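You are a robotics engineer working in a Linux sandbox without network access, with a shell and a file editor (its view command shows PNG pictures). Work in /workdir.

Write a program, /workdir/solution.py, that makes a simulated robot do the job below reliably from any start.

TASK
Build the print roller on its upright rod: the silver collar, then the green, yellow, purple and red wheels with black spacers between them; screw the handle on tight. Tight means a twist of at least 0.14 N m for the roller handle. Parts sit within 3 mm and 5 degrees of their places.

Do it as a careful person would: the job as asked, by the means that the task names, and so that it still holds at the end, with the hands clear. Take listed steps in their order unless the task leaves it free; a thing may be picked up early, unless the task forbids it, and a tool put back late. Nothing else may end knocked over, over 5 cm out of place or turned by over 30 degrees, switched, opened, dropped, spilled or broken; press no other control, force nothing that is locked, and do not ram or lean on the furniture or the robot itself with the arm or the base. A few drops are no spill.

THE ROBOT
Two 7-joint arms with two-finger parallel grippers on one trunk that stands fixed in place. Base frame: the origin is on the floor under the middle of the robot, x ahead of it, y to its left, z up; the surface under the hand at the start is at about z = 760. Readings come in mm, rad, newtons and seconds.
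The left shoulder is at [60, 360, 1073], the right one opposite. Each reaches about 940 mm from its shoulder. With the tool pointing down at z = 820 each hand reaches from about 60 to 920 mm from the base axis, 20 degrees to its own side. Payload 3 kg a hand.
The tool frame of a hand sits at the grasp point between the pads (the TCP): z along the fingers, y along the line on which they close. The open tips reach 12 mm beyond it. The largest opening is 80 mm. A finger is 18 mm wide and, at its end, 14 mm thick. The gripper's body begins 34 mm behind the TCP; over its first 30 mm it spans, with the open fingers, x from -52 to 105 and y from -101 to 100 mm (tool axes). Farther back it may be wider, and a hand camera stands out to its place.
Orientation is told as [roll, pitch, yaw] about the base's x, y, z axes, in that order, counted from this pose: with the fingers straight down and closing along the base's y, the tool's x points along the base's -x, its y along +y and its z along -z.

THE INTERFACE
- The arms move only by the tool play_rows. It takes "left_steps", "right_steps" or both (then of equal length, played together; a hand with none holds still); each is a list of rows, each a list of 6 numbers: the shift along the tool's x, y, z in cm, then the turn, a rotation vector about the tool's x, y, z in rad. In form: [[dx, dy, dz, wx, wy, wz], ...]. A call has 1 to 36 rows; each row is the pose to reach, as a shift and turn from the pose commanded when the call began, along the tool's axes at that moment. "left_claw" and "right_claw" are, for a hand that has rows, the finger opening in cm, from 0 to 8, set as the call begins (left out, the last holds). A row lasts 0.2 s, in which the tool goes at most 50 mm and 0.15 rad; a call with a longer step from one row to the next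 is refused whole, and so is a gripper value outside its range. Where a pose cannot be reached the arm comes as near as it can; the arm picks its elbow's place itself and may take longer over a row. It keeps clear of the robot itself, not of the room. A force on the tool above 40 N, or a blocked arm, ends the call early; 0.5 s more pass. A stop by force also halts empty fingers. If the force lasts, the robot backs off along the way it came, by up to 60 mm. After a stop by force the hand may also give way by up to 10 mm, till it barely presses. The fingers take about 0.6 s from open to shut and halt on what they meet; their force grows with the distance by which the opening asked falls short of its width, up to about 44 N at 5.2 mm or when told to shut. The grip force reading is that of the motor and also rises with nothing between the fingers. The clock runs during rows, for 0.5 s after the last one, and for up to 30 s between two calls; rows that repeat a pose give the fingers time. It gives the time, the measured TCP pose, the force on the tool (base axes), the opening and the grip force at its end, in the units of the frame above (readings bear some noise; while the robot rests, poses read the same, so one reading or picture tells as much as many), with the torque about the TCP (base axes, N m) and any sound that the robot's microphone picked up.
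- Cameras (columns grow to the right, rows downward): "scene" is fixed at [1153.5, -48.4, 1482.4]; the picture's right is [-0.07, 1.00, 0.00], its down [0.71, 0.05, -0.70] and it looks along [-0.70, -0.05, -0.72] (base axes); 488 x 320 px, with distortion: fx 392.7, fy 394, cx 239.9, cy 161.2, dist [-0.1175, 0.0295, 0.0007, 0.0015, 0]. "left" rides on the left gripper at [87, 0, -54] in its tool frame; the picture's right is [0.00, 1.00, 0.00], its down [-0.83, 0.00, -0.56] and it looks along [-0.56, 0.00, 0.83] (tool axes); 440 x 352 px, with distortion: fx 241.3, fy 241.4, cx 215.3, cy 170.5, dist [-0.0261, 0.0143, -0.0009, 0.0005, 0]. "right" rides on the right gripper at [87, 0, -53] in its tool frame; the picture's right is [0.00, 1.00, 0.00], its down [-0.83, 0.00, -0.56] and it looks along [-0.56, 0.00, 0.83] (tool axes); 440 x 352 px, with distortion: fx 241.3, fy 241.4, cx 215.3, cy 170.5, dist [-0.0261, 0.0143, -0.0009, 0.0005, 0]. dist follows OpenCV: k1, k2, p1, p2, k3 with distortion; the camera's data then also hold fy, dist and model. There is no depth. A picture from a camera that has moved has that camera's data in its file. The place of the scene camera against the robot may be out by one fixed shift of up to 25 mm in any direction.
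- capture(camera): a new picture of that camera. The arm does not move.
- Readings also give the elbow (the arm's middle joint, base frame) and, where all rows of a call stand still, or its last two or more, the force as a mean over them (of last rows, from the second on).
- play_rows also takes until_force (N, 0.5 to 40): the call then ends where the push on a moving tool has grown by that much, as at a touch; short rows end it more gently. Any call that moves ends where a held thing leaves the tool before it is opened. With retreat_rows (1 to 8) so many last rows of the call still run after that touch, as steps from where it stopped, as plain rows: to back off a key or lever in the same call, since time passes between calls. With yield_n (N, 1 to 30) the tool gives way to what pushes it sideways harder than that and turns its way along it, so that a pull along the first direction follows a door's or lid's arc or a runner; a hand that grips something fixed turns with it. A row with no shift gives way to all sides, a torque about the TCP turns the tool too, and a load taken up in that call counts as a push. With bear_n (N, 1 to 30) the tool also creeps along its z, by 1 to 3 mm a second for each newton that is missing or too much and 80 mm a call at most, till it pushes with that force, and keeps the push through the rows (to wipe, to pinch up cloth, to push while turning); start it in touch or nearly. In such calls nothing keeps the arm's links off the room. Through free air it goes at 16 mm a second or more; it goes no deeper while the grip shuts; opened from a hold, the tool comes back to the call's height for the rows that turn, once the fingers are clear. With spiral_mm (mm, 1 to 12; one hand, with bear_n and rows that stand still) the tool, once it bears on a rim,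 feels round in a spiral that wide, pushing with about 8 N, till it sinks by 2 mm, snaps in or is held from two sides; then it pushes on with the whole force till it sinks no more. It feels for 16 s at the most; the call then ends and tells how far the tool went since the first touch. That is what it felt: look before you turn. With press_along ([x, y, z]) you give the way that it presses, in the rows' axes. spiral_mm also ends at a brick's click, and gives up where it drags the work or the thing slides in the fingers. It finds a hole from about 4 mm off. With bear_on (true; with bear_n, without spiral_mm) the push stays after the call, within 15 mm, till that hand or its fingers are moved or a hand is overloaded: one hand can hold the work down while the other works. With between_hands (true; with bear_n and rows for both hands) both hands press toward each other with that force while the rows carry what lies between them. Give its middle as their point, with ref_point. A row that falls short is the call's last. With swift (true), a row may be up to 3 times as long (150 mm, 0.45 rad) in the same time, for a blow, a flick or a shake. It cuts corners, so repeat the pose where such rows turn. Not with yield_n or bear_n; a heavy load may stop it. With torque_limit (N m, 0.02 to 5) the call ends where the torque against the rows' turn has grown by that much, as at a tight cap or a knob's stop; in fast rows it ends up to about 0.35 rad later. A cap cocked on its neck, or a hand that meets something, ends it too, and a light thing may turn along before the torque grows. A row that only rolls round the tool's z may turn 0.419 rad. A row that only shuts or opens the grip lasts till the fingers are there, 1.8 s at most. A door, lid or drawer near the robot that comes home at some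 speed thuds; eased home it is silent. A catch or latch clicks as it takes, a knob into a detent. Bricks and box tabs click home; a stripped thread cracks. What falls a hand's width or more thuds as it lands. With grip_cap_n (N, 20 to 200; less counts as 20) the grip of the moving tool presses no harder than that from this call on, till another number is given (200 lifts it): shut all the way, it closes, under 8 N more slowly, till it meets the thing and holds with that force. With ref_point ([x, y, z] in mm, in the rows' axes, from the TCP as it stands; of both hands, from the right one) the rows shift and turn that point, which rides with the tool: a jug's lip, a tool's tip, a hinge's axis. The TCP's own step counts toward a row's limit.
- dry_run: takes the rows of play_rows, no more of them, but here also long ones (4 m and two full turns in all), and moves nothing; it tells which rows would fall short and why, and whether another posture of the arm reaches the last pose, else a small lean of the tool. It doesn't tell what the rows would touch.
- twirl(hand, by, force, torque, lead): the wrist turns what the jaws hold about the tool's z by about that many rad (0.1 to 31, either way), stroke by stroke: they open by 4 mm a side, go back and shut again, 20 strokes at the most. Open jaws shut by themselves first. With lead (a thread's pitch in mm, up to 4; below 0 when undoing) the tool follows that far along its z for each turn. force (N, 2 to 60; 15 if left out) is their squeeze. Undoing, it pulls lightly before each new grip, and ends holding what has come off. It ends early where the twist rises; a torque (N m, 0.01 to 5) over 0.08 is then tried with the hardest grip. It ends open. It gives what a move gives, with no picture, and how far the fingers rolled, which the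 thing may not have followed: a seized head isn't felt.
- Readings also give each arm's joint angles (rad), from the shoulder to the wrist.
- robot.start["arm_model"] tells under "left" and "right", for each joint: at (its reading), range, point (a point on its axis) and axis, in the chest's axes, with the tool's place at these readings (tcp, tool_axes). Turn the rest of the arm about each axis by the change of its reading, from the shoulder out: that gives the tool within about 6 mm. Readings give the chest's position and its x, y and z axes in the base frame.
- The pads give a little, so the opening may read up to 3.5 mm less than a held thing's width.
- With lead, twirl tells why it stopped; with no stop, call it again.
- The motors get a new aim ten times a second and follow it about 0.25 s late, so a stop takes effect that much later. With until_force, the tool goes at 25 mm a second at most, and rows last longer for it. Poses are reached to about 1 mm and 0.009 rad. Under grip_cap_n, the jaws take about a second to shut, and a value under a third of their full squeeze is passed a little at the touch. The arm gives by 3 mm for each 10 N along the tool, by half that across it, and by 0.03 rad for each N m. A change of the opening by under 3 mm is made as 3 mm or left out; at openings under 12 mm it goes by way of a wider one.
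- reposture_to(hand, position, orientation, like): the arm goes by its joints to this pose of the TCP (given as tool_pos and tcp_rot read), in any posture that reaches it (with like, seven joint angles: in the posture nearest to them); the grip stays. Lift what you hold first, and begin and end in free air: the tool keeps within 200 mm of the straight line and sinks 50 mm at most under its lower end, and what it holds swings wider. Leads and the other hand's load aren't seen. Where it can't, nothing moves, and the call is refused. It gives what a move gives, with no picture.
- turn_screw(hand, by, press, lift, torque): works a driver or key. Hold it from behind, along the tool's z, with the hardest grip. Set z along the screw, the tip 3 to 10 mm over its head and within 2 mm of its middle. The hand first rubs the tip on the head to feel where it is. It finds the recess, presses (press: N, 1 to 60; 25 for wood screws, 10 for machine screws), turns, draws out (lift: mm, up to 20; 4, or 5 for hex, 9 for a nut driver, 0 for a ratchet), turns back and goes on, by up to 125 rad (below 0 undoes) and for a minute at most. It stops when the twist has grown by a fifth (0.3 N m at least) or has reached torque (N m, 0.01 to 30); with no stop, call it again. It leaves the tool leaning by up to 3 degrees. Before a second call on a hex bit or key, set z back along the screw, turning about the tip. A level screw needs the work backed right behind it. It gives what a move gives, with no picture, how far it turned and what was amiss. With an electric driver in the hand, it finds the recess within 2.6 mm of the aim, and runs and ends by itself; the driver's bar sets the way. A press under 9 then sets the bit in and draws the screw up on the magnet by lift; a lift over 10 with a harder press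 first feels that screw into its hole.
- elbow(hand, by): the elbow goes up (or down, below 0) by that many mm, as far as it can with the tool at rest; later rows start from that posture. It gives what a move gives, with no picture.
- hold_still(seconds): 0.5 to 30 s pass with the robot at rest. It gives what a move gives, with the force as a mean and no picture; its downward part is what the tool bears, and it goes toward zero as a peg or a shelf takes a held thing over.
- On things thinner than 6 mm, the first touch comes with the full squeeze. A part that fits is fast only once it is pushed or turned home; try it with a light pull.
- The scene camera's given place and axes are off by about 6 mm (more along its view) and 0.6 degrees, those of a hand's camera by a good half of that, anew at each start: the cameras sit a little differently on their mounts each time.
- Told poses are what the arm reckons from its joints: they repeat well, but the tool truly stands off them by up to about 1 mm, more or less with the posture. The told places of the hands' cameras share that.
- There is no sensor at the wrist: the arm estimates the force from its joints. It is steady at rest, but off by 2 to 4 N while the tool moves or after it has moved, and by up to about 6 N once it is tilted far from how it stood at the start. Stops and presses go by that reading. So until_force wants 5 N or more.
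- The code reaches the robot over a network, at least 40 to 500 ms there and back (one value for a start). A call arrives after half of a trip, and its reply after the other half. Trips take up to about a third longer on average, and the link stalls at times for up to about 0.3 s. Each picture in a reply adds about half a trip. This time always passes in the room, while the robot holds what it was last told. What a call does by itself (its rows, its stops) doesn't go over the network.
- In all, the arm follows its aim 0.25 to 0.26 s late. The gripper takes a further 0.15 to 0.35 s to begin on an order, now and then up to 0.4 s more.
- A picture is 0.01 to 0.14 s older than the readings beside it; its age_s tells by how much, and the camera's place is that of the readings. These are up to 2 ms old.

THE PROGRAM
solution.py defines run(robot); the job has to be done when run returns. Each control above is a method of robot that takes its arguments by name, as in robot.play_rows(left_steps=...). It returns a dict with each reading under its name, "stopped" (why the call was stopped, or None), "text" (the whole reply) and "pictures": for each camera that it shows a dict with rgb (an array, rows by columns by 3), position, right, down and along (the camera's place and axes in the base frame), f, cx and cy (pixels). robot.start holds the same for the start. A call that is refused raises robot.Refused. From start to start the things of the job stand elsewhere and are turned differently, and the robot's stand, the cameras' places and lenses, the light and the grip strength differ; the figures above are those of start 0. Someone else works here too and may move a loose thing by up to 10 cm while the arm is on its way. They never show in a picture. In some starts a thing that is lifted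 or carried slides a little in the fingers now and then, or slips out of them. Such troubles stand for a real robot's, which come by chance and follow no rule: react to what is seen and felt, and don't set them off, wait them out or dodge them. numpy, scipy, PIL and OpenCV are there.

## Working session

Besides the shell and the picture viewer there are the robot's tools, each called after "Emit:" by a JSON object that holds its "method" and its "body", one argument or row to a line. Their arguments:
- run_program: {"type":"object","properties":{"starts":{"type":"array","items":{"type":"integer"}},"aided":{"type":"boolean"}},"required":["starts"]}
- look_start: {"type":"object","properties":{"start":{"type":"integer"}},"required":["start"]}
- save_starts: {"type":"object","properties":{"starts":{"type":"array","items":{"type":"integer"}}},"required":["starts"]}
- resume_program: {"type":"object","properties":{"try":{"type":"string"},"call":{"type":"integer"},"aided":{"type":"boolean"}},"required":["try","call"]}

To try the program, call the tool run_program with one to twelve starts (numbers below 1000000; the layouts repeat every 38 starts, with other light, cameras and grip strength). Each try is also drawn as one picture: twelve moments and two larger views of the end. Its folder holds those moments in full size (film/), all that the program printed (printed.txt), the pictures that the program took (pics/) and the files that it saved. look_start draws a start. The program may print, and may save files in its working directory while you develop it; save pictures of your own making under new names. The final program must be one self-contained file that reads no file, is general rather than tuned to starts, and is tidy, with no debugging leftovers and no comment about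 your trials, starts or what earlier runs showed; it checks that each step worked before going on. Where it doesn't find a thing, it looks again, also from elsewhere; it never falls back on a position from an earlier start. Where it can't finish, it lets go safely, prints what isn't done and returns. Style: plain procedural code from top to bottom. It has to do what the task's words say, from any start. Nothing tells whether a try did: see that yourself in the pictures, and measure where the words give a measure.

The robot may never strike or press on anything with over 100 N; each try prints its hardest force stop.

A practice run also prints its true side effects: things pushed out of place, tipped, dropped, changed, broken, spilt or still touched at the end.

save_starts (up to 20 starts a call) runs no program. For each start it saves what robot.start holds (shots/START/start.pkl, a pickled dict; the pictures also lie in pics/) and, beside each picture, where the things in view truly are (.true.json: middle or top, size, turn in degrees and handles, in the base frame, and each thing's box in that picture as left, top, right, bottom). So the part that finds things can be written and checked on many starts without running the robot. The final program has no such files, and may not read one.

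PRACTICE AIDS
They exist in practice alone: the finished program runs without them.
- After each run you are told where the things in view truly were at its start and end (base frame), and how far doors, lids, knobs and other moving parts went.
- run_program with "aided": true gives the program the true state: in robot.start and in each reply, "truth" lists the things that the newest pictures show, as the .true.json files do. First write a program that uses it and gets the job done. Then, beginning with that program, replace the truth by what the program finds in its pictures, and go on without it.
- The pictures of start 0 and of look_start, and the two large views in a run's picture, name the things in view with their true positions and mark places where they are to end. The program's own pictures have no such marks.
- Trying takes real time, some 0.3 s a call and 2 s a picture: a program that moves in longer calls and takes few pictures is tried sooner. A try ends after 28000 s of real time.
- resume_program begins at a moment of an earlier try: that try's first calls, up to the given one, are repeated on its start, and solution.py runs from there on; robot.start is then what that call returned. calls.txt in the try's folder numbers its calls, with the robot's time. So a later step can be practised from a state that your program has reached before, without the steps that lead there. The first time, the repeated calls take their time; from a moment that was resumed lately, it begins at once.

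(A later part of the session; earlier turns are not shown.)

```bash
cd /workdir; cat src/10_head.py src/20_motion.py
```

```text
"""Build the print roller: thread collar, wheels and spacers on the rod, then screw the handle on tight.

Lengths are in mm and angles in rad, in the base frame. A hand's pose is [x, y, z, yaw, pitch]: the jaws
close along a level line, and a positive pitch swings the fingers toward the hand camera's side.
"""
import cv2
import numpy as np
from scipy.spatial.transform import Rotation

UP = np.array([0.0, 0.0, 1.0])
TABLE = 760.0
BOARD = TABLE + 9
BOARD_HALF = np.array([118.0, 280.0])
ROD_OFFSET = 70.0
HOLDER_RADIUS, HOLDER_TOP = 35.0, BOARD + 36
CLUTTER_TOPS = TABLE + np.array([19.0, 33.0, 50.0])
FLANGE_TOP = BOARD + 70
ROD_TOP = BOARD + 203
TRAVEL = ROD_TOP + 40
LEAN = np.radians(30)
HOVER = 45.0
YAWS = np.radians(np.arange(-180, 180, 8))
PITCHES = np.radians([43, 30, 24, 15, 0, -12, -23])
DRAG_PITCHES = np.radians([12, 22, 30, 40])
STANDING_PITCH = np.radians(74)
THREAD_LEAD, THREAD_TURNS = 1.25, 4
FREE_TURN = 2 * np.pi * (THREAD_TURNS - 0.15)
# The twist to be felt in N m: the 0.14 asked for and a margin.
TIGHT = 0.2
PARKED_JOINTS = [0.0, -0.6, -0.2, 2.75, -0.5, 0.5, -2.5]
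FELL_SHORT = "fell short"
SIDE = {"left": 1, "right": -1}
OTHER = {"left": "right", "right": "left"}

WHEELS = ("green", "yellow", "purple", "red")
# The radius and the length of each part.
SIZE = {"collar": (19.0, 10.0), "spacer": (14.0, 10.0), **dict.fromkeys(WHEELS, (26.5, 20.0)), "handle": (13.0, 70.0)}
# What the camera sees of each part: turned sections along its axis as (radius, bore, from, to).
SHAPE = {"collar": [(18.8, 4.5, -5, 5)],
         "spacer": [(13.7, 4.6, -5, 5)],
         **dict.fromkeys(WHEELS, [(24.7, 4.3, -10, 10)]),
         "handle": [(16.3, 4.3, -35, -31), (13.0, 0, -31, 34)]}
HELD_SHAPE = {**SHAPE, "collar": [(18.8, 4.5, 3.5, 4.5)], **dict.fromkeys(WHEELS, [(24.7, 4.3, 9, 10)])}
ROD_TIP = [(3.3, 0, -0.1, 0), (4.0, 0, -1.1, -1)]
ORDER = ["collar", "green", "spacer", "yellow", "spacer", "purple", "spacer", "red", "handle"]

PAD_CORNERS = np.array([[9.0, 9.3, 9.5], [9.0, -1.3, 9.4], [9.0, 9.3, -4.6], [-9.0, 8.5, -5.2], [-9.0, 1.1, -5.0]])
CELL = 1.5
RANDOM = np.random.default_rng(1)

state = {}


class Stuck(Exception):
    """The job cannot be carried on."""


# ---------------------------------------------------------------- moving

def unit(v):
    return v / np.linalg.norm(v, axis=-1, keepdims=True)


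def wrap(angle):
    return (angle + np.pi) % (2 * np.pi) - np.pi


def heading(angle):
    return np.array([np.cos(angle), np.sin(angle), 0.0])


def circle(radius):
    return radius * np.array([heading(angle) for angle in YAWS])


def tool_axes(yaw, pitch, roll=0.0):
    """The tool's x, y and z as columns."""
    return Rotation.from_euler("xyz", [roll, pitch, yaw]).as_matrix() * [-1, 1, -1]


def take_readings(reply):
    state["reply"] = reply
    for hand in SIDE:
        roll, pitch, yaw = reply[hand + "_tcp_rot"]
        axes = tool_axes(yaw, pitch, roll)
        before = state[hand]["pose"][3] if hand in state else 0.0
        yaw = before + wrap(np.arctan2(-axes[0, 1], axes[1, 1]) - before)
        pose = np.r_[reply[hand + "_tool_pos"], yaw, np.arctan2(axes[2, 0], -axes[2, 2])]
        state.setdefault(hand, {}).update(pose=pose, axes=axes, gap=reply[hand + "_finger_gap"],
                                          force=np.array(reply[hand + "_ft_force"]))
    return reply


def pose_of(hand):
    return state[hand]["pose"].copy()


def shifted(pose, shift):
    return np.r_[pose[:3] + shift, pose[3:]]


def shoulder(hand):
    return np.array(state["chest"]) + state["arms"][hand]["point"][0]


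def bearing(hand, point):
    away = point[:2] - shoulder(hand)[:2]
    return np.arctan2(away[1], away[0])


def outward_yaw(hand, point):
    """The yaw at which a leaning hand points away from its shoulder, and so reaches farthest."""
    return bearing(hand, point) - SIDE[hand] * 2.9


def spare_reach(hand, pose):
    """By how much the wrist stays short of the stretched arm."""
    along = tool_axes(*pose[3:])[:, 2]
    arm = pose[:3] - 207 * along - shoulder(hand)
    across = np.linalg.norm(np.cross(arm, along))
    return 715 - np.hypot(across - 88, arm @ along)


def within_reach(hand, pose):
    """The pose, drawn toward the shoulder if the arm is too short for it."""
    for _ in range(3):
        pose = shifted(pose, -max(0.0, 8 - spare_reach(hand, pose)) * heading(bearing(hand, pose)))
    return pose


def play(hand, rows, claw=None, **options):
    if claw is not None:
        options[hand + "_claw"] = float(np.clip(claw, 0, 80)) / 10
    rows = [[float(v) for v in row] for row in rows]
    return take_readings(state["robot"].play_rows(**{hand + "_steps": rows}, **options))["stopped"]


def move(hand, *goals, turn=0.12, claw=None, **options):
    """Go through the poses in straight lines. Gives the reason if the arm was stopped on the way."""
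    path, last = [], pose_of(hand)
    for goal in goals:
        change = goal - last
        count = int(max(np.linalg.norm(change[:3]) / 42, np.hypot(*change[3:]) / turn)) + 1
        path += [last + change * k / count for k in range(1, count + 1)]
        last = goal
    for first in range(0, len(path), 22):
        origin, axes = pose_of(hand)[:3], state[hand]["axes"]
        poses = path[first:first + 22]
        rows = [np.r_[(pose[:3] - origin) @ axes / 10, Rotation.from_matrix(axes.T @ tool_axes(*pose[3:])).as_rotvec()]
                for pose in poses]
        stopped = play(hand, rows, claw, **options)
        left = poses[-1] - pose_of(hand)
        if stopped or np.linalg.norm(left[:3]) > 7 or np.hypot(*left[3:]) > 0.025:
            return stopped or FELL_SHORT
    return None


def slide(hand, shift, step=42.0, **options):
    """Shift the hand in a straight line without turning it."""
    count = min(36, int(np.linalg.norm(shift) / step) + 1)
    rows = [np.r_[np.asarray(shift) @ state[hand]["axes"] * k / count / 10, 0, 0, 0] for k in range(1, count + 1)]
    return play(hand, rows, **options)


def settle(hand, goal, within=0.7):
    """Go to a pose nearby and correct what is left."""
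    for _ in range(3):
        left = goal - pose_of(hand)
        if np.linalg.norm(left[:3]) < within and np.abs(left[3:]).max() < 0.012:
            break
        if move(hand, goal):
            break
    return np.linalg.norm(goal[:3] - pose_of(hand)[:3]) < 2


def set_jaws(hand, opening, **options):
    play(hand, np.zeros((3, 6)), opening, **options)
    return state[hand]["gap"]


def travel(hand, goal, height=TRAVEL, claw=None):
    """Go to a pose: up, across over the rod's top, and down. Wide turns are made with the hand upright."""
    here = pose_of(hand)
    rise, over = (shifted(pose, UP * max(0.0, height - pose[2])) for pose in (here, goal))
    across = np.linspace(rise, over, 9 if abs(goal[3] - here[3]) > 2 else 5)
    if len(across) > 5:
        across[2:-2, 4] = np.minimum(across[2:-2, 4], 0)
    across = [within_reach(hand, pose) for pose in across[int(rise[2] - here[2] < 1):]]
    return move(hand, *across, *([goal] if np.linalg.norm(goal - across[-1]) > 1 else []), claw=claw)


def joints_of(hand):
    return np.array(state["reply"][hand + "_joint angles"])


def straighten(hand, pose):
    """Go to a pose by the joints, into a plain posture with the elbow up. Tells whether there was a way."""
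    try:
        take_readings(state["robot"].reposture_to(hand=hand, position=pose[:3].tolist(), like=PARKED_JOINTS,
                                                  orientation=[0.0, float(pose[4]), float(wrap(pose[3]))]))
    except state["robot"].Refused:
        return False
    state[hand]["pose"][3] = pose[3]
    return True


def park(hand):
    """Take a hand to its side of the table and straighten its arm; one with a joint at its end tries lower down."""
    place = np.array([480.0, SIDE[hand] * 450.0, TRAVEL + 70])
    parked = np.r_[place, outward_yaw(hand, place), LEAN]
    for lower in (0, 0, 70, 150):
        goal = shifted(parked, -lower * UP)
        if np.linalg.norm((goal - pose_of(hand))[:3]) > 20:
            travel(hand, goal, max(goal[2], TRAVEL))
        aside = np.linalg.norm((goal - pose_of(hand))[:2]) < 20
        if aside and np.abs(joints_of(hand) - PARKED_JOINTS).max() < 0.75 and not lower:
            return
        if (aside or pose_of(hand)[2] > TRAVEL + 50) and straighten(hand, parked):
            return
    if not aside:
        raise Stuck(f"the {hand} arm cannot be taken aside")


def wound_up(hand):
    """Whether the first and third joints have wound far against each other, which uses up their travel."""
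    return abs(joints_of(hand)[0] - joints_of(hand)[2]) > 2.0


def make_ready(hand):
    """Get the other hand out of this one's way, and unwind this one's arm if it needs that."""
    park(OTHER[hand])
    if wound_up(hand):
        park(hand)
```

```bash
cd /workdir; cat src/40_plan.py
```

```text
# ---------------------------------------------------------------- planning grips

def box_points(x, y, z, spacing=7.0):
    lines = np.meshgrid(*[np.linspace(a, b, int((b - a) / spacing) + 2) for a, b in (x, y, z)], indexing="ij")
    on_face = np.any([np.isin(line, span) for line, span in zip(lines, (x, y, z))], axis=0)
    return np.stack([line[on_face] for line in lines], axis=1)


def finger_points(low, high):
    """The room that both fingers sweep between two openings, in the tool's frame."""
    one = np.vstack([box_points((-9, 9), (low / 2, high / 2 + 14), (-5, 12), 5),
                     box_points((-10, 10), (low / 2 + 6, high / 2 + 21), (-16, -12), 5),
                     box_points((-11, 11), (low / 2 + 8, high / 2 + 27), (-34, -24), 5)])
    return np.vstack([one, one * [1, -1, 1]])


BODY = np.vstack([box_points((-21, 21), (-102, 102), (-70, -34), 10),
                  box_points((-31, 31), (-102, 102), (-125, -75), 12),
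                  box_points((-52, -28), (-16, 16), (-78, -41)),
                  box_points((73, 106), (-15, 15), (-83, -48)),
                  box_points((25, 75), (-5, 5), (-92, -70))])
# Balls (x, y, z, radius) that fill the arm: behind the hand in the tool's frame, and about the wrist
# with x along the forearm and y toward the side on which its housing stands out.
NECK_BALLS = np.array([(0, y, -135, 34) for y in (-62, 62)] + [(0, 0, z, 50) for z in range(-135, -280, -25)])
WRIST_BALLS = np.array([(0, -25, 0, 55), (0, 5, 0, 53), (0, 35, 0, 53), (0, 62, 0, 52), (0, 85, 0, 50),
                        (-40, 85, 0, 46), (-80, 85, 0, 42), (-120, 80, 0, 40), (-160, 70, 0, 42), (-200, 40, 0, 50),
                        (-240, 0, 0, 60)])


def arm_balls(hand, pose):
    """Balls that hold the wrist and the forearm at a pose, wherever the arm is likely to put its elbow."""
    axes = tool_axes(*pose[3:])
    along, flange = axes[:, 2], pose[:3] - 207 * axes[:, 2]
    ahead = heading(bearing(hand, flange))
    balls = [np.c_[pose[:3] + NECK_BALLS[:, :3] @ axes.T, NECK_BALLS[:, 3]]]
    for swing in (-0.45, 0.0, 0.45):
        forearm = ahead
        for _ in range(2):
            side = unit(np.cross(along, forearm + 0.3 * ahead))
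            wrist = flange - 88 * np.cross(side, along)
            span, arm = np.linalg.norm(wrist - shoulder(hand)), unit(wrist - shoulder(hand))
            bend = 0.21 + np.arccos(min(1.0, (span ** 2 + 393 ** 2 - 327 ** 2) / (2 * span * 393)))
            forearm = np.cos(bend) * arm + np.sin(bend) * ([np.sin(swing), np.cos(swing)] @ square_to(arm))
        balls += [np.c_[wrist + WRIST_BALLS[:, :2] @ [forearm, SIDE[hand] * side], WRIST_BALLS[:, 3]],
                  np.r_[(wrist + flange) / 2, 55]]
    return np.vstack(balls)


def extent(part):
    """How far a part reaches below, and above, its middle."""
    radius, length = SIZE[part["kind"]]
    upright = min(1.0, abs(part["axis"][2]))
    return length / 2 * upright + radius * np.sqrt(1 - upright ** 2)


def width_of(kind, axis):
    """What the fingers span of a part whose axis is given in the tool's frame."""
    return SIZE[kind][1] if abs(axis[1]) > 0.7 else 2 * SIZE[kind][0]


def room_around(point, without, built, shrink=0):
    """Everything near a point, as layers: a height, the level distances to what is that high, and whether it is sure.

    Pictures overstate the size of the other things on the table: their topmost layer is only a doubtful one,
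    and they may be shrunk by some mm.
    """
    corner = np.round(point[:2]) - 400
    points = grid(corner + 400, (400, 400), 1)
    others = (on_area(cv2.erode(state["clutter"], disc(shrink)), points) > 0.5) * CLUTTER_TOPS
    heights = np.where(beyond_board(points)[0].max(2) < 0, BOARD, TABLE)
    heights = np.float32(np.maximum(heights, others[..., :-1].max(2)))
    posts = [(state["rod"], radius + 2 * (ROD_TOP + high > HOLDER_TOP), ROD_TOP + high)
             for radius, _, _, high in roller_shape(built)]
    posts += [(place, SIZE[part["kind"]][0] + 3 * (part["kind"] == "handle"), part["centre"][2] + extent(part) + 1)
              for part in state["parts"] if part is not without for place in spine(part)]
    for place, radius, top in sorted(posts, key=lambda post: post[2]):
        cv2.circle(heights, np.round(place[1::-1] - corner[::-1]).astype(int), round(radius),
                   BOARD + 5 * np.ceil((top - BOARD - 1.5) / 5), -1)
    layers = [(top, heights < top, True) for top in np.unique(heights)]
    layers.append((CLUTTER_TOPS[-1], others[..., -1] == 0, False))
    return corner, [(top, cv2.distanceTransform(np.uint8(free), cv2.DIST_L2, 5), sure) for top, free, sure in layers]


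def distances(room, points):
    """For each layer: how far the points lie beside and above it, whether it is ground, and whether it is sure."""
    corner, layers = room
    i, j = np.clip(np.round(points[:, :2] - corner).astype(int), 0, 799).T
    return [(distance[i, j] - 1, points[:, 2] - top, top <= BOARD, sure) for top, distance, sure in layers]


def free_radius(room, points):
    """The least level distance of the points from what stands on the board or the table."""
    return min(beside.min() for beside, _, ground, sure in distances(room, points) if sure and not ground)


def clearance(room, hand, pose, fingers):
    """The least distance of hand and arm from the things about; the finger tips may skim table and board."""
    axes, balls = tool_axes(*pose[3:]), arm_balls(hand, pose)
    gaps = [np.maximum(beside, above * (skim if ground else 1) if sure else np.maximum(above, 4.5 + above / 8)).min()
            for points, skim in ((fingers, 12), (BODY, 1.5))
            for beside, above, ground, sure in distances(room, pose[:3] + points @ axes.T)]
    gaps += [(np.hypot(beside, np.maximum(above, 0)) - balls[:, 3]).min() - 3
             for beside, above, _, _ in distances(room, balls)]
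    return min(gaps)


def pad_contact(part, pose):
    """The length of the part's axis that lies between the pads."""
    length = SIZE[part["kind"]][1]
    line = part["centre"] + np.linspace(-0.45, 0.45, 40)[:, None] * length * part["axis"]
    x, _, z = ((line - pose[:3]) @ tool_axes(*pose[3:])).T
    return 0.9 * length * np.mean((np.abs(x) < 8.5) & (z > -5) & (z < 11.5))


def upright_pitch(axis):
    """The pitch at which a held part stands upright, from its axis in the tool's frame; pi if there is none."""
    return np.arctan2(axis[0], -axis[2]) if abs(axis[1]) < 0.7 else np.pi


def ready_for_rod(axis):
    return np.radians(16) < upright_pitch(axis) < np.radians(50)


def depth_on_rod(held, pitch):
    """How far below the rod's tip the hand can go with a threaded part before the tip meets the gripper's body."""
    axes = tool_axes(0, pitch)
    body = BODY @ axes.T
    return body[np.abs(body[:, 0] - axes[0] @ held["offset"]) < 6.5, 2].min() - 9


def tip_depth(pitch):
    return 12 * np.cos(pitch) + 9 * abs(np.sin(pitch))


def grip_poses(part):
    """Poses in which the pads lie on opposite sides of a part."""
    centre, axis = part["centre"], part["axis"]
    if part["kind"] == "handle" and axis[2] < 0.9:
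        toward_tip = np.arctan2(-axis[1], -axis[0])
        ways = [(toward_tip, STANDING_PITCH - np.arccos(axis[2]), along) for along in (12, 20)]
        ways += [(toward_tip + quarter * np.pi / 2, pitch, along) for quarter in range(4) for pitch in PITCHES[1:]
                 for along in ([0] if quarter % 2 else [-12, 0, 12])]
        return [np.r_[centre[:2] + along * axis[:2], level + tip_depth(pitch), yaw, pitch]
                for yaw, pitch, along in ways for level in {centre[2] - 11, max(centre[2] - 11, BOARD + 1.5)}]
    lowest = max(centre[2] - 9, centre[2] - extent(part) + 1.2, TABLE + 1.2)
    if part["kind"] == "handle":
        lowest = centre[2] + 8
    return [np.r_[centre[:2] + aside * heading(yaw)[:2], level + tip_depth(pitch), yaw, pitch]
            for yaw in YAWS if abs(heading(yaw + np.pi / 2) @ axis) < 0.25
            for pitch in PITCHES for level in {lowest, max(lowest, BOARD + 1.2)}
            for aside in ([0] if axis[2] > 0.99 else [-4, 0, 4])]


def middle_yaw(hand, point):
    """The yaw at which the wrist is in the middle of its travel."""
    return bearing(hand, point) - SIDE[hand] * 0.8


def reachable_yaw(hand, pose):
    """The pose with its yaw counted the way round that suits the wrist, or None if the arm cannot take it."""
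    middle = middle_yaw(hand, pose)
    pose = np.r_[pose[:3], middle + wrap(pose[3] - middle), pose[4]]
    return pose if abs(pose[3] - middle) < 2.5 and spare_reach(hand, pose) > 8 else None


def ease(hand, pose):
    """How well a pose suits an arm; where it already hovers counts for it, where it has failed against it."""
    def near(other, distance, angle):
        return np.linalg.norm(other[:2] - pose[:2]) < distance and np.abs(other[3:] - pose[3:]).max() < angle

    failures = sum(other == hand and near(tried, 10, 0.25) for other, tried in state["failed"])
    return (min(spare_reach(hand, pose), 60) / 15 + np.tanh(SIDE[hand] * pose[1] / 80)
            - abs(pose[3] - outward_yaw(hand, pose)) + 3 * near(pose_of(hand), 15, 0.2) - 10 * failures)


def grip_merit(pose, part):
    """How well a grip suits the part and what is to follow; a steep one carries the first parts far down the rod."""
    axis, best = part["axis"] @ tool_axes(*pose[3:]), PITCHES[0] if part["kind"] in ORDER[:2] else LEAN
    onward = 8 - 12 * abs(upright_pitch(axis) - best) if ready_for_rod(axis) else 0.0
    if part["kind"] == "handle" and abs(upright_pitch(axis) - STANDING_PITCH) < 0.01:
        onward = 12 - abs((pose[:3] - part["centre"]) @ part["axis"] - 12) / 3
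    return onward + min(pad_contact(part, pose), 8) - 12 * min(abs(axis[1]), 0.4)


def ranked(poses, merit):
    """The poses that either arm can take, as (merit, hand, pose), the best first."""
    choices = [(hand, reachable_yaw(hand, pose)) for pose in poses for hand in SIDE]
    choices = [(merit(pose) + ease(hand, pose), hand, pose) for hand, pose in choices if pose is not None]
    return sorted(choices, key=lambda choice: -choice[0])


def clear_merit(clear):
    return 6 * np.log(np.clip(clear, 0.1, 14)) - 8 * (clear < 3)


def plan_grip(part, room):
    """The best way to take a part: a dict, or None."""
    poses, best = [pose for pose in grip_poses(part) if pad_contact(part, pose) > 3.5], None
    for merit, hand, pose in ranked(poses, lambda pose: grip_merit(pose, part)):
        if best and merit + clear_merit(14) + 4 < best["score"]:
            break
        width = width_of(part["kind"], part["axis"] @ tool_axes(*pose[3:]))
        for opening in {min(80, width + 20), width + 10}:
            clear = clearance(room, hand, pose, finger_points(width, opening))
            score = merit + clear_merit(clear) + (opening - width) / 5
            if clear > 1 and (best is None or score > best["score"]):
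                best = {"part": part, "hand": hand, "pose": pose, "opening": opening, "clear": clear, "score": score}
    return best


def clear_of(plan):
    return plan["clear"] if plan else 0.0


def drag_ends(part, room):
    """Level places a short way off to which a part can slide, the most open first."""
    ends = []
    for shift in [length * heading(yaw) for length in (30, 50, 80) for yaw in YAWS[::2]]:
        centre, axis = part["centre"] + shift, part["axis"]
        if part["kind"] != "handle":
            centre, axis = at_rest(part["kind"], centre)
        moved = {**part, "centre": centre, "axis": axis}
        path = np.vstack([spine(moved) - back * shift for back in np.linspace(0, 0.8, 9)])
        slides = centre[2] < part["centre"][2] + 1 and abs(extent(moved) - SIZE[part["kind"]][1] / 2) < 0.1
        if (slides or part["kind"] == "handle") and free_radius(room, path) > SIZE[part["kind"]][0] + 3:
            openness = min(free_radius(room, spine(moved)), 70) + 0.3 * np.linalg.norm((centre - state["rod"])[:2])
            ends.append((openness - 0.2 * np.linalg.norm(shift), moved))
    return [moved for _, moved in sorted(ends, key=lambda end: -end[0]) if well_on_table(moved["centre"])]


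def press_pose(part, yaw, pitch):
    """The pose in which the edge of the shut fingers touches the middle of a part's top."""
    axis, edge = part["axis"], heading(yaw + np.pi / 2)
    top = extent(part) * UP
    if axis[2] > 0.3:
        top = axis * SIZE[part["kind"]][1] / 2 + 12 * edge * np.clip(6 * edge @ axis, -1, 1)
    return np.r_[part["centre"] + top - tool_axes(yaw, pitch) @ [-9, 0, 12], yaw, pitch]


def plan_drag(part, room):
    """The best way to drag a part, with the shut fingers on its top, to where it can be gripped."""
    poses = [press_pose(part, yaw, pitch) for yaw in YAWS for pitch in DRAG_PITCHES]
    shut, apart, starts = finger_points(0, 0), finger_points(40, 40), []
    for merit, hand, pose in ranked(poses, lambda pose: 0.0):
        clear = min(clearance(room, hand, pose, shut), clearance(room, hand, shifted(pose, HOVER * UP), apart))
        if clear > 3:
            starts.append((merit, hand, pose, clear))
    for moved in drag_ends(part, room)[:12] if starts else []:
        shift, plans = moved["centre"] - part["centre"], []
        for merit, hand, pose, clear in starts:
            later = [shifted(pose, shift * [along, along, 1]) for along in (0.3, 0.6, 1.0)]
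            clear = min(clear, *(clearance(room, hand, step, shut) for step in later))
            if clear > 3 and spare_reach(hand, later[-1]) > 8:
                plans.append({"part": part, "hand": hand, "pose": pose, "opening": 40, "clear": clear,
                              "score": merit + clear_merit(clear), "moved": moved})
        if plans and clear_of(plan_grip(moved, room)) > 3.5:
            return max(plans, key=lambda plan: plan["score"])
    return None


def plan_take(parts):
    """How to grip one of these parts or, where none has room for that, how to drag one out first; or None."""
    for shrink in (0, 5, 12, 40):
        rooms = [(part, room_around(part["centre"], part, state["built"], shrink)) for part in parts]
        plans = [plan_grip(*room) for room in rooms]
        if not any(plans) or (max(map(clear_of, plans)) < 3 and not shrink):
            drags = [plan_drag(*room) for room in rooms]
            plans = drags if any(drags) else plans
        if any(plans):
            return max(filter(None, plans), key=lambda plan: plan["score"])
    return None


def sideways_yaw(hand, point):
    """The yaw at which a nearly level hand points across the table, as its wrist allows."""
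    return bearing(hand, point) + SIDE[hand] * 2.3


def plan_rest(hand, held, pitch):
    """The pose in which a held part rests on the freest spot of the board; a lying handle's bore faces outward."""
    (middle, turn), kind = state["board"], held["kind"]
    room = room_around(middle, None, state["built"])
    axis, width = tool_axes(0, pitch) @ held["axis"], width_of(kind, held["axis"])
    height, fingers, choices = BOARD + extent({"kind": kind, "axis": axis}), finger_points(width, width + 20), []
    for x, y in grid(np.zeros(2), BOARD_HALF - 50, 20).reshape(-1, 2):
        spot = np.r_[middle, height] + x * heading(turn) + y * heading(turn + np.pi / 2)
        yaw = sideways_yaw(hand, spot) if pitch > 1 else outward_yaw(hand, spot)
        if axis[2] < 0.7:
            aside = wrap(SIDE[hand] * 0.5 - np.arctan2(-axis[1], -axis[0]))
            yaw = middle_yaw(hand, spot) + np.clip(aside, -2.3, 2.3)
        pose = np.r_[spot - tool_axes(yaw, pitch) @ held["offset"], yaw, pitch]
        pose = pose if pitch > 1 else reachable_yaw(hand, pose)
        if pose is not None and spare_reach(hand, pose) > 15:
            free = free_radius(room, spot[None])
            clear = clearance(room, hand, shifted(pose, 5 * UP), fingers)
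            handy = -0.15 * abs(spot[1] - SIDE[hand] * 200) - 0.1 * abs(x)
            choices.append((min(free, 130) + 3 * min(free, 50) + 8 * min(clear, 15) + handy, pose))
    if not choices:
        raise Stuck("no spot on the board can be reached")
    return max(choices, key=lambda choice: choice[0])[1]
```

```bash
cd /workdir; cat src/50_main.py
```

```text
# ---------------------------------------------------------------- looking round

def viewpoint(hand, place, height):
    """The pose from which a hand's camera looks straight down on a place."""
    yaw = outward_yaw(hand, place)
    return np.r_[place[:2] + 48 * heading(yaw)[:2], height, yaw, LEAN]


def look_from(hand, place, height=TRAVEL):
    make_ready(hand)
    travel(hand, within_reach(hand, viewpoint(hand, place, height)), max(height, TRAVEL), claw=80)
    return look(hand)


def nearer_hand(place):
    return "left" if place[1] > 0 else "right"


def survey_spots(stage):
    """Hands and places for looking over the table; each stage uses others."""
    spots = [[(-20, 90), (-20, 300)], [(-110, 180), (-60, 430), (110, 380), (90, 120)], [(30, 220), (-120, 40)]][stage]
    return [(hand, state["board"][0] + [x, SIDE[hand] * y]) for hand in SIDE for x, y in spots]


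def survey():
    """Find the board, the rod, the loose parts and the other things on the table."""
    views = []
    for x, y in ((600, 200), (700, 120), (500, 300)):
        views += [look_from(hand, np.array([x, SIDE[hand] * y]), TRAVEL + 110) for hand in SIDE]
        state["board"] = find_board(views)
        state["rod"] = find_rod(views) if state["board"] else None
        if state["rod"] is not None:
            break
    else:
        raise Stuck("the work board with the rod was not found")
    for hand in (nearer_hand(state["rod"]), OTHER[nearer_hand(state["rod"])]):
        if measure_rod(look_from(hand, state["rod"], ROD_TOP + 26), 4.0):
            break
    else:
        raise Stuck("the tip of the rod was not found")
    middle, turn = state["board"]
    across = heading(turn)[:2]
    state["board"] = state["rod"][:2] - np.sign((state["rod"][:2] - middle) @ across) * ROD_OFFSET * across, turn
    close_views = [look_from(*spot) for spot in survey_spots(0)]
    note_table(views + close_views)
    for view in close_views:
        note_parts(view)


def look_for(kind):
    """The loose parts of a kind; the table is searched till one is clearly seen."""
    for spot in [*survey_spots(0), *survey_spots(1), *survey_spots(2), None]:
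        parts = [part for part in state["parts"] if part["kind"] == kind and (clearly_seen(part) or not spot)]
        if parts:
            return parts
        if spot:
            note_parts(look_from(*spot))
    raise Stuck(f"the {name_of(kind)} was not found")


def name_of(kind):
    return kind if kind in ("collar", "spacer", "handle") else kind + " wheel"


# ---------------------------------------------------------------- handling the parts

def holds(hand, kind, axis=UP):
    return -5 < state[hand]["gap"] - width_of(kind, axis) < 3


def measure_held(hand, held, view):
    """Find how a part sits in the fingers now, as its offset and axis in the tool's frame.

    It may be unmoved, have slid, or have tilted too; the more it is to have moved, the better that has to fit.
    """
    tcp, axes, kind = pose_of(hand)[:3], state[hand]["axes"], held["kind"]
    colour, doubts = (kind, [0.0, 0.03, 0.05]) if kind == "handle" else (None, [0.0, 0.02, 0.12])
    fits = [fit([view], HELD_SHAPE[kind], tcp + axes @ held["offset"], axes @ held["axis"], shift, rise, (tilt, tilt),
                colour, rounds=3) for shift, rise, tilt in ((1.5, 0.8, 0.03), (4.0, 3.0, 0.03), (4.0, 3.0, 0.2))]
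    centre, axis, score = fits[np.argmax([found[2] - doubt for found, doubt in zip(fits, doubts)])]
    if score > 0.25:
        held.update(offset=(centre - tcp) @ axes, axis=axis @ axes)
    return score > 0.25


def choose_plan(kind, near):
    """How to take a loose part of a kind: the one nearest to a place, if that is given."""
    parts = look_for(kind)
    if near is not None:
        parts = [min(parts, key=lambda part: np.linalg.norm(part["centre"] - near))]
    plan = plan_take(parts)
    if plan is None:
        raise Stuck(f"there is no room to grip the {name_of(kind)}")
    return plan


def drag(hand, pose, part, moved):
    """Press the shut fingers on a part's top and draw it along to its new place, unless they slip off it."""
    set_jaws(hand, 0)
    if not (settle(hand, shifted(pose, 15 * UP), 1.2) and slide(hand, -24 * UP, step=5, until_force=6)):
        return
    shift = moved["centre"] - part["centre"]
    count = int(np.linalg.norm(shift) / 15) + 1
    for _ in range(count):
        down = -state[hand]["axes"][2]
        stopped = slide(hand, shift * [1, 1, 0] / count, step=3, bear_n=8, press_along=down.tolist())
        if stopped or pose_of(hand)[2] < pose[2] + shift[2] - 5:
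            return
    part.update(moved)


def pinch(hand, pose, part, opening):
    """Grip a part and lift it. Gives how it sits in the fingers, or None."""
    kind = part["kind"]
    if abs(state[hand]["gap"] - opening) > 3:
        set_jaws(hand, opening)
    if settle(hand, shifted(pose, 25 * UP), 1.0):
        slide(hand, pose[:3] - pose_of(hand)[:3], step=12, until_force=7)
    if np.linalg.norm(pose[:3] - pose_of(hand)[:3]) > 3:
        return None
    set_jaws(hand, 0)
    offset, axis = np.array([part["centre"] - pose_of(hand)[:3], part["axis"]]) @ state[hand]["axes"]
    if holds(hand, kind, axis):
        slide(hand, 40 * UP)
    if not holds(hand, kind, axis):
        set_jaws(hand, opening)
        return None
    if kind != "handle" and axis[2] > 0:
        axis = -axis
    held = {"kind": kind, "offset": offset * [1, 0, 1], "axis": unit(axis * [1, abs(axis[1]) > 0.7, 1])}
    state["parts"] = [other for other in state["parts"] if other is not part]
    state[hand]["held"] = held
    measure_held(hand, held, look(hand))
    return held


def hover_over(kind, near):
    """Hover over a loose part and look, till the plan for taking it holds good from there. Gives that plan."""
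    plan = choose_plan(kind, near)
    for count in range(10):
        hand, centre, above = plan["hand"], plan["part"]["centre"], shifted(plan["pose"], HOVER * UP)
        for _ in range(2):
            make_ready(hand)
            stopped = travel(hand, above, claw=plan["opening"])
            if stopped or not wound_up(hand):
                break
        if stopped:
            state["failed"].append((hand, plan["pose"]))
            park(hand)
            plan = choose_plan(kind, near)
            continue
        note_parts(look(hand))
        before, plan = plan, choose_plan(kind, near if count < 2 else centre)
        if count >= 2 and np.linalg.norm(plan["part"]["centre"] - centre) < 5:
            plan = {**before, "part": plan["part"], "pose": shifted(before["pose"], plan["part"]["centre"] - centre)}
        change = shifted(plan["pose"], HOVER * UP) - pose_of(hand)
        if plan["hand"] == hand and np.linalg.norm(change[:3]) < 15 and np.abs(change[3:]).max() < 0.3:
            return plan
    raise Stuck(f"no hand could get over the {name_of(kind)}")


def take(kind, near=None):
    """Lift a loose part of this kind. Gives the hand and how the part sits in it."""
    for _ in range(8):
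        plan = hover_over(kind, near)
        hand, pose, part = plan["hand"], plan["pose"], plan["part"]
        if "moved" in plan:
            drag(hand, pose, part, plan["moved"])
        elif pinch(hand, pose, part, plan["opening"]):
            return hand, state[hand]["held"]
        state["failed"].append((hand, pose))
        slide(hand, (pose[2] + HOVER - pose_of(hand)[2]) * UP)
        near = None if near is None else part["centre"]
    raise Stuck(f"the {name_of(kind)} could not be picked up")


def turn_sideways(hand, pose, height):
    """Go to a pose with nearly level fingers; the wrist gets there by way of an upright hand."""
    over = np.r_[pose[:2] + 60 * heading(pose[3])[:2], height]
    return (travel(hand, within_reach(hand, np.r_[over, pose[3] - SIDE[hand], 0.0]), height)
            or move(hand, within_reach(hand, np.r_[over, pose[3], LEAN]), np.r_[pose[:2], height, pose[3:]], pose))


def withdraw(hand, rise=45):
    """Open the fingers and take them clear of what they held."""
    set_jaws(hand, state[hand]["gap"] + 22)
    state[hand]["held"] = None
    here = pose_of(hand)
    if here[4] < 1:
        slide(hand, rise * UP)
    else:
        back = np.r_[here[:2] + 70 * heading(here[3])[:2], here[2] + 8, here[3:]]
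        high = np.r_[back[:2], TRAVEL + 70]
        move(hand, back, np.r_[high, here[3:]], within_reach(hand, np.r_[high, here[3], LEAN]),
             within_reach(hand, np.r_[high, here[3] - SIDE[hand], 0.0]))


def go_over(hand, pose, height):
    above = shifted(pose, 20 * UP)
    return turn_sideways(hand, above, TRAVEL + 60) if pose[4] > 1 else travel(hand, above, height)


def set_down(hand, held):
    """Put a part on a free spot of the board: upright if the hand can, else lying and pointing a handier way."""
    kind, pitch = held["kind"], upright_pitch(held["axis"])
    if kind != "handle":
        pitch = np.clip(pitch, PITCHES[-1], 1.5 * LEAN)
    else:
        pitch = min(pitch, STANDING_PITCH + 0.05) if 0 < pitch < STANDING_PITCH + 0.15 else pose_of(hand)[4]
    pose = plan_rest(hand, held, pitch)
    if go_over(hand, pose, TRAVEL + 45) == FELL_SHORT:
        park(hand)
        go_over(hand, pose, pose_of(hand)[2])
    if holds(hand, kind, held["axis"]):
        slide(hand, (pose[2] - 6 - pose_of(hand)[2]) * UP, step=6, until_force=6)
        axes = state[hand]["axes"]
        centre, axis = pose_of(hand)[:3] + axes @ held["offset"], axes @ held["axis"]
        part = {"kind": kind, "axis": UP if axis[2] > 0.8 else axis, "score": 0.6}
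        state["parts"].append({**part, "centre": np.r_[centre[:2], BOARD + extent(part)]})
    withdraw(hand)


def stack_top():
    return FLANGE_TOP + sum(SIZE[kind][1] for kind in state["built"])


def put_on_rod(hand, held):
    """Lower a held part over the rod's tip and let it go. Tells whether it went on."""
    kind = held["kind"]
    half = SIZE[kind][1] / 2
    height = ROD_TOP + 16 + half
    for aim in [(0, 0), (0, 0), (2, 0), (-2, 0), (0, 2), (0, -2), (2, 2), (-2, -2), (2, -2), (-2, 2)]:
        over = viewpoint(hand, state["rod"], height + 20 * (kind == "handle"))
        travel(hand, over, height + 25)
        if not holds(hand, kind):
            state[hand]["held"] = None
            return False
        if np.linalg.norm((over - pose_of(hand))[:3]) > 30:
            break
        view = look(hand)
        if not (measure_rod(view, 2.0) and measure_held(hand, held, view)):
            height += 5
            continue
        yaw, pitch = pose_of(hand)[3], upright_pitch(held["axis"])
        if not ready_for_rod(held["axis"]):
            break
        pitch = pitch if abs(pitch - LEAN) > (0.03 if kind == "handle" else 0.08) else LEAN
        bore = tool_axes(yaw, pitch) @ (held["offset"] - (half if kind == "handle" else 0) * held["axis"])
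        bore[2] -= 0 if kind == "handle" else half
        touching = np.r_[state["rod"] + np.r_[aim, 0] - bore, yaw, pitch]
        if move(hand, shifted(touching, 12 * UP)) or not settle(hand, shifted(touching, 6 * UP)):
            continue
        lowest = max(ROD_TOP - depth_on_rod(held, pitch), stack_top() + 16, touching[2] - (ROD_TOP - stack_top()) + 1)
        slide(hand, (lowest - pose_of(hand)[2]) * UP, step=5, until_force=6)
        if not holds(hand, kind) or pose_of(hand)[2] < touching[2] - 3.5:
            withdraw(hand, max(45, TRAVEL - pose_of(hand)[2]))
            return True
    set_down(hand, held)
    park(hand)
    return False


def tops_the_stack(hand, kind):
    """Look down on the roller. Gives the middle of this part if it is the top one, else None."""
    seat = np.r_[state["rod"][:2], stack_top() + SIZE[kind][1] / 2 + 6 * (kind == "handle")]
    view = look_from(hand, state["rod"], max(ROD_TOP + 26, seat[2] + 60))
    centre, _, score = fit([view], SHAPE[kind], seat, UP, 2.0, 6.0, rounds=3)
    if kind == "handle":
        return centre if score > 0.3 and np.linalg.norm(centre - seat) < 12 else None
    ring = project(view, seat + SIZE[kind][1] / 2 * UP + circle(11))
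    shares = {other: sample(view["masks"][other], ring).mean() for other in [kind] + state["built"][-1:]}
    return centre if shares[kind] > 0.4 and shares[kind] >= max(shares.values()) and centre[2] < seat[2] + 25 else None


def clear_the_way():
    """Move the discs that the growing stack would shut in to a freer spot."""
    shut_in = []
    for part in state["parts"]:
        if part["kind"] != "handle" and clearly_seen(part):
            below = ORDER[:len(ORDER) - 1 - ORDER[::-1].index(part["kind"])]
            later = clear_of(plan_grip(part, room_around(part["centre"], part, below)))
            if later < 3.5 and clear_of(plan_take([part])) > later + 1.4:
                shut_in.append(part)
    for part in shut_in:
        set_down(*take(part["kind"], part["centre"]))


def add(kind):
    """Bring a part of this kind onto the rod."""
    state["failed"] = []
    for _ in range(8):
        hand, held = take(kind)
        if not ready_for_rod(held["axis"]):
            set_down(hand, held)
        elif put_on_rod(hand, held) and tops_the_stack(hand, kind) is not None:
            return
    raise Stuck(f"the {name_of(kind)} would not go on the rod")


# ---------------------------------------------------------------- screwing the handle on

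def hold_roller(hand):
    """Grip the roller's lower handle between the holder and the flange, so that the rod cannot turn."""
    for _ in range(3):
        yaw = sideways_yaw(hand, state["rod"])
        grip = np.r_[state["rod"][:2] + 2 * heading(yaw)[:2], (HOLDER_TOP + FLANGE_TOP) / 2 - 1.5, yaw, np.radians(82)]
        set_jaws(hand, 50)
        if not turn_sideways(hand, shifted(grip, 70 * heading(yaw)), TRAVEL + 70):
            settle(hand, shifted(grip, 35 * heading(yaw)))
            slide(hand, grip[:3] - pose_of(hand)[:3], step=10, until_force=8)
            if np.linalg.norm(grip[:3] - pose_of(hand)[:3]) > 2:
                slide(hand, grip[:3] - pose_of(hand)[:3], step=10, until_force=8)
            if np.linalg.norm(grip[:3] - pose_of(hand)[:3]) < 4:
                set_jaws(hand, 0)
                if holds(hand, "handle"):
                    return
        withdraw(hand)
    raise Stuck("the roller could not be held")


def handle_middle(hand):
    """Where the handle stands on the rod, seen from two places above it."""
    for height in (ROD_TOP + 95, ROD_TOP + 110):
        over, views = viewpoint(hand, state["rod"], height), []
        for aside in (-25, 25):
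            travel(hand, shifted(over, aside * heading(over[3] + np.pi / 2)), TRAVEL + 70, claw=80)
            views.append(look(hand))
        centre, _, score = fit(views, SHAPE["handle"], state["rod"] + 26 * UP, UP, 3.0, 4.0, rounds=4)
        if score > 0.3:
            return centre
    raise Stuck("the handle is not on the rod")


def twist_between(hand):
    """The twist about the rod that the two hands feel against each other."""
    return (state["reply"][hand + "_wrist_torque"][2] - state["reply"][OTHER[hand] + "_wrist_torque"][2]) / 2


def stroke_handle(hand, start, longest, turned):
    """Turn the handle by one stroke, in a grip that slips before the thread takes harm. Gives angle and twist."""
    if not settle(hand, start, 1.1):
        raise Stuck("the hand cannot reach the handle")
    set_jaws(hand, 0, grip_cap_n=26)
    if not holds(hand, "handle"):
        raise Stuck("the handle is not between the fingers")
    free = turned < FREE_TURN - 0.3
    angle = min(longest, FREE_TURN - turned) if free else 1.25
    goal = start - [0, 0, THREAD_LEAD * angle / (2 * np.pi) + 0.3, angle, 0]
    move(hand, goal, turn=0.12 if free else 0.06, torque_limit=0.45 if free else 0.3)
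    twists = []
    for _ in range(0 if free else 2):
        move(hand, pose_of(hand) - [0, 0, 0, 0.15, 0])
        twists.append(twist_between(hand))
    angle = start[3] - pose_of(hand)[3]
    set_jaws(hand, 44)
    return angle, max(twists) - twist_between(hand) if twists else 0.0


def turn_till_tight(hand, middle, turned):
    """Turn the handle till it feels tight, and by one stroke more. Gives the angle in all and the greatest twist."""
    place, facing = middle + 18 * UP, bearing(hand, middle)
    for pitch, first, last in ((0.0, 1.5, -3.1), (-LEAN / 2, 1.2, -1.2), (-LEAN, 1.0, -1.0)):
        start, end = (np.r_[place, facing + yaw, pitch] for yaw in sorted(SIDE[hand] * np.array([first, last]))[::-1])
        if min(spare_reach(hand, shifted(pose, up * UP)) for pose in (start, end) for up in (0, 40)) > 12:
            break
    aside = np.r_[place[:2] - 160 * heading(facing)[:2], TRAVEL + 75]
    over = shifted(start, 40 * UP)
    way_in = np.r_[aside, pose_of(hand)[3:]], np.r_[aside, facing, pitch], np.r_[over[:3], facing, pitch], over
    if move(hand, *way_in, claw=44):
        raise Stuck("the hand cannot reach the handle")
    most, twists = max(turned, FREE_TURN) + 2 * np.pi, [0.0]
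    for _ in range(40):
        angle, twist = stroke_handle(hand, start, start[3] - end[3], turned)
        turned += angle
        twists.append(twist)
        if twists[-2] > TIGHT or turned > most:
            break
    move(hand, np.r_[pose_of(hand)[:3], facing, pitch], np.r_[over[:3], facing, pitch], np.r_[aside, facing, pitch])
    return turned, max(twists)


def screw_handle():
    """Hold the roller with one hand and screw the handle down with the other."""
    turner = nearer_hand(state["rod"])
    make_ready(OTHER[turner])
    hold_roller(OTHER[turner])
    loose, turned = handle_middle(turner), 0.0
    for _ in range(3):
        turned, twist = turn_till_tight(turner, loose, turned)
        height = handle_middle(turner)[2]
        if twist > TIGHT and height < max(loose[2] - 2, stack_top() - SIZE["handle"][1] / 2 + 3.5):
            park(turner)
            withdraw(OTHER[turner])
            return twist
    raise Stuck("the handle did not go tight on the wheels")


def let_go():
    """Leave whatever a hand holds at rest, and take both hands away."""
    for hand in sorted(SIDE, key=lambda hand: -pose_of(hand)[2]):
        if state[hand].get("held"):
            set_down(hand, state[hand]["held"])
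        elif pose_of(hand)[2] < TRAVEL + 40:
            withdraw(hand)
        park(hand)


def run(robot):
    state.clear()
    state.update(robot=robot, arms=robot.start["arm_model"], chest=robot.start["chest position"], built=[], parts=[],
                 failed=[])
    take_readings(robot.start)
    try:
        survey()
        clear_the_way()
        for kind in ORDER:
            add(kind)
            state["built"].append(kind)
        twist = screw_handle()
        print(f"Done: the roller is built and its handle is tightened to about {twist:.2f} N m.")
    except Exception as trouble:
        left = [f"put on the {name_of(kind)}" for kind in ORDER[len(state["built"]):]] + ["screw the handle tight"]
        print(f"Stopped: {trouble}. Not done: {', '.join(left)}.")
    try:
        let_go()
    except (Stuck, robot.Refused) as trouble:
        print(f"The hands could not be taken clear: {trouble}.")
```

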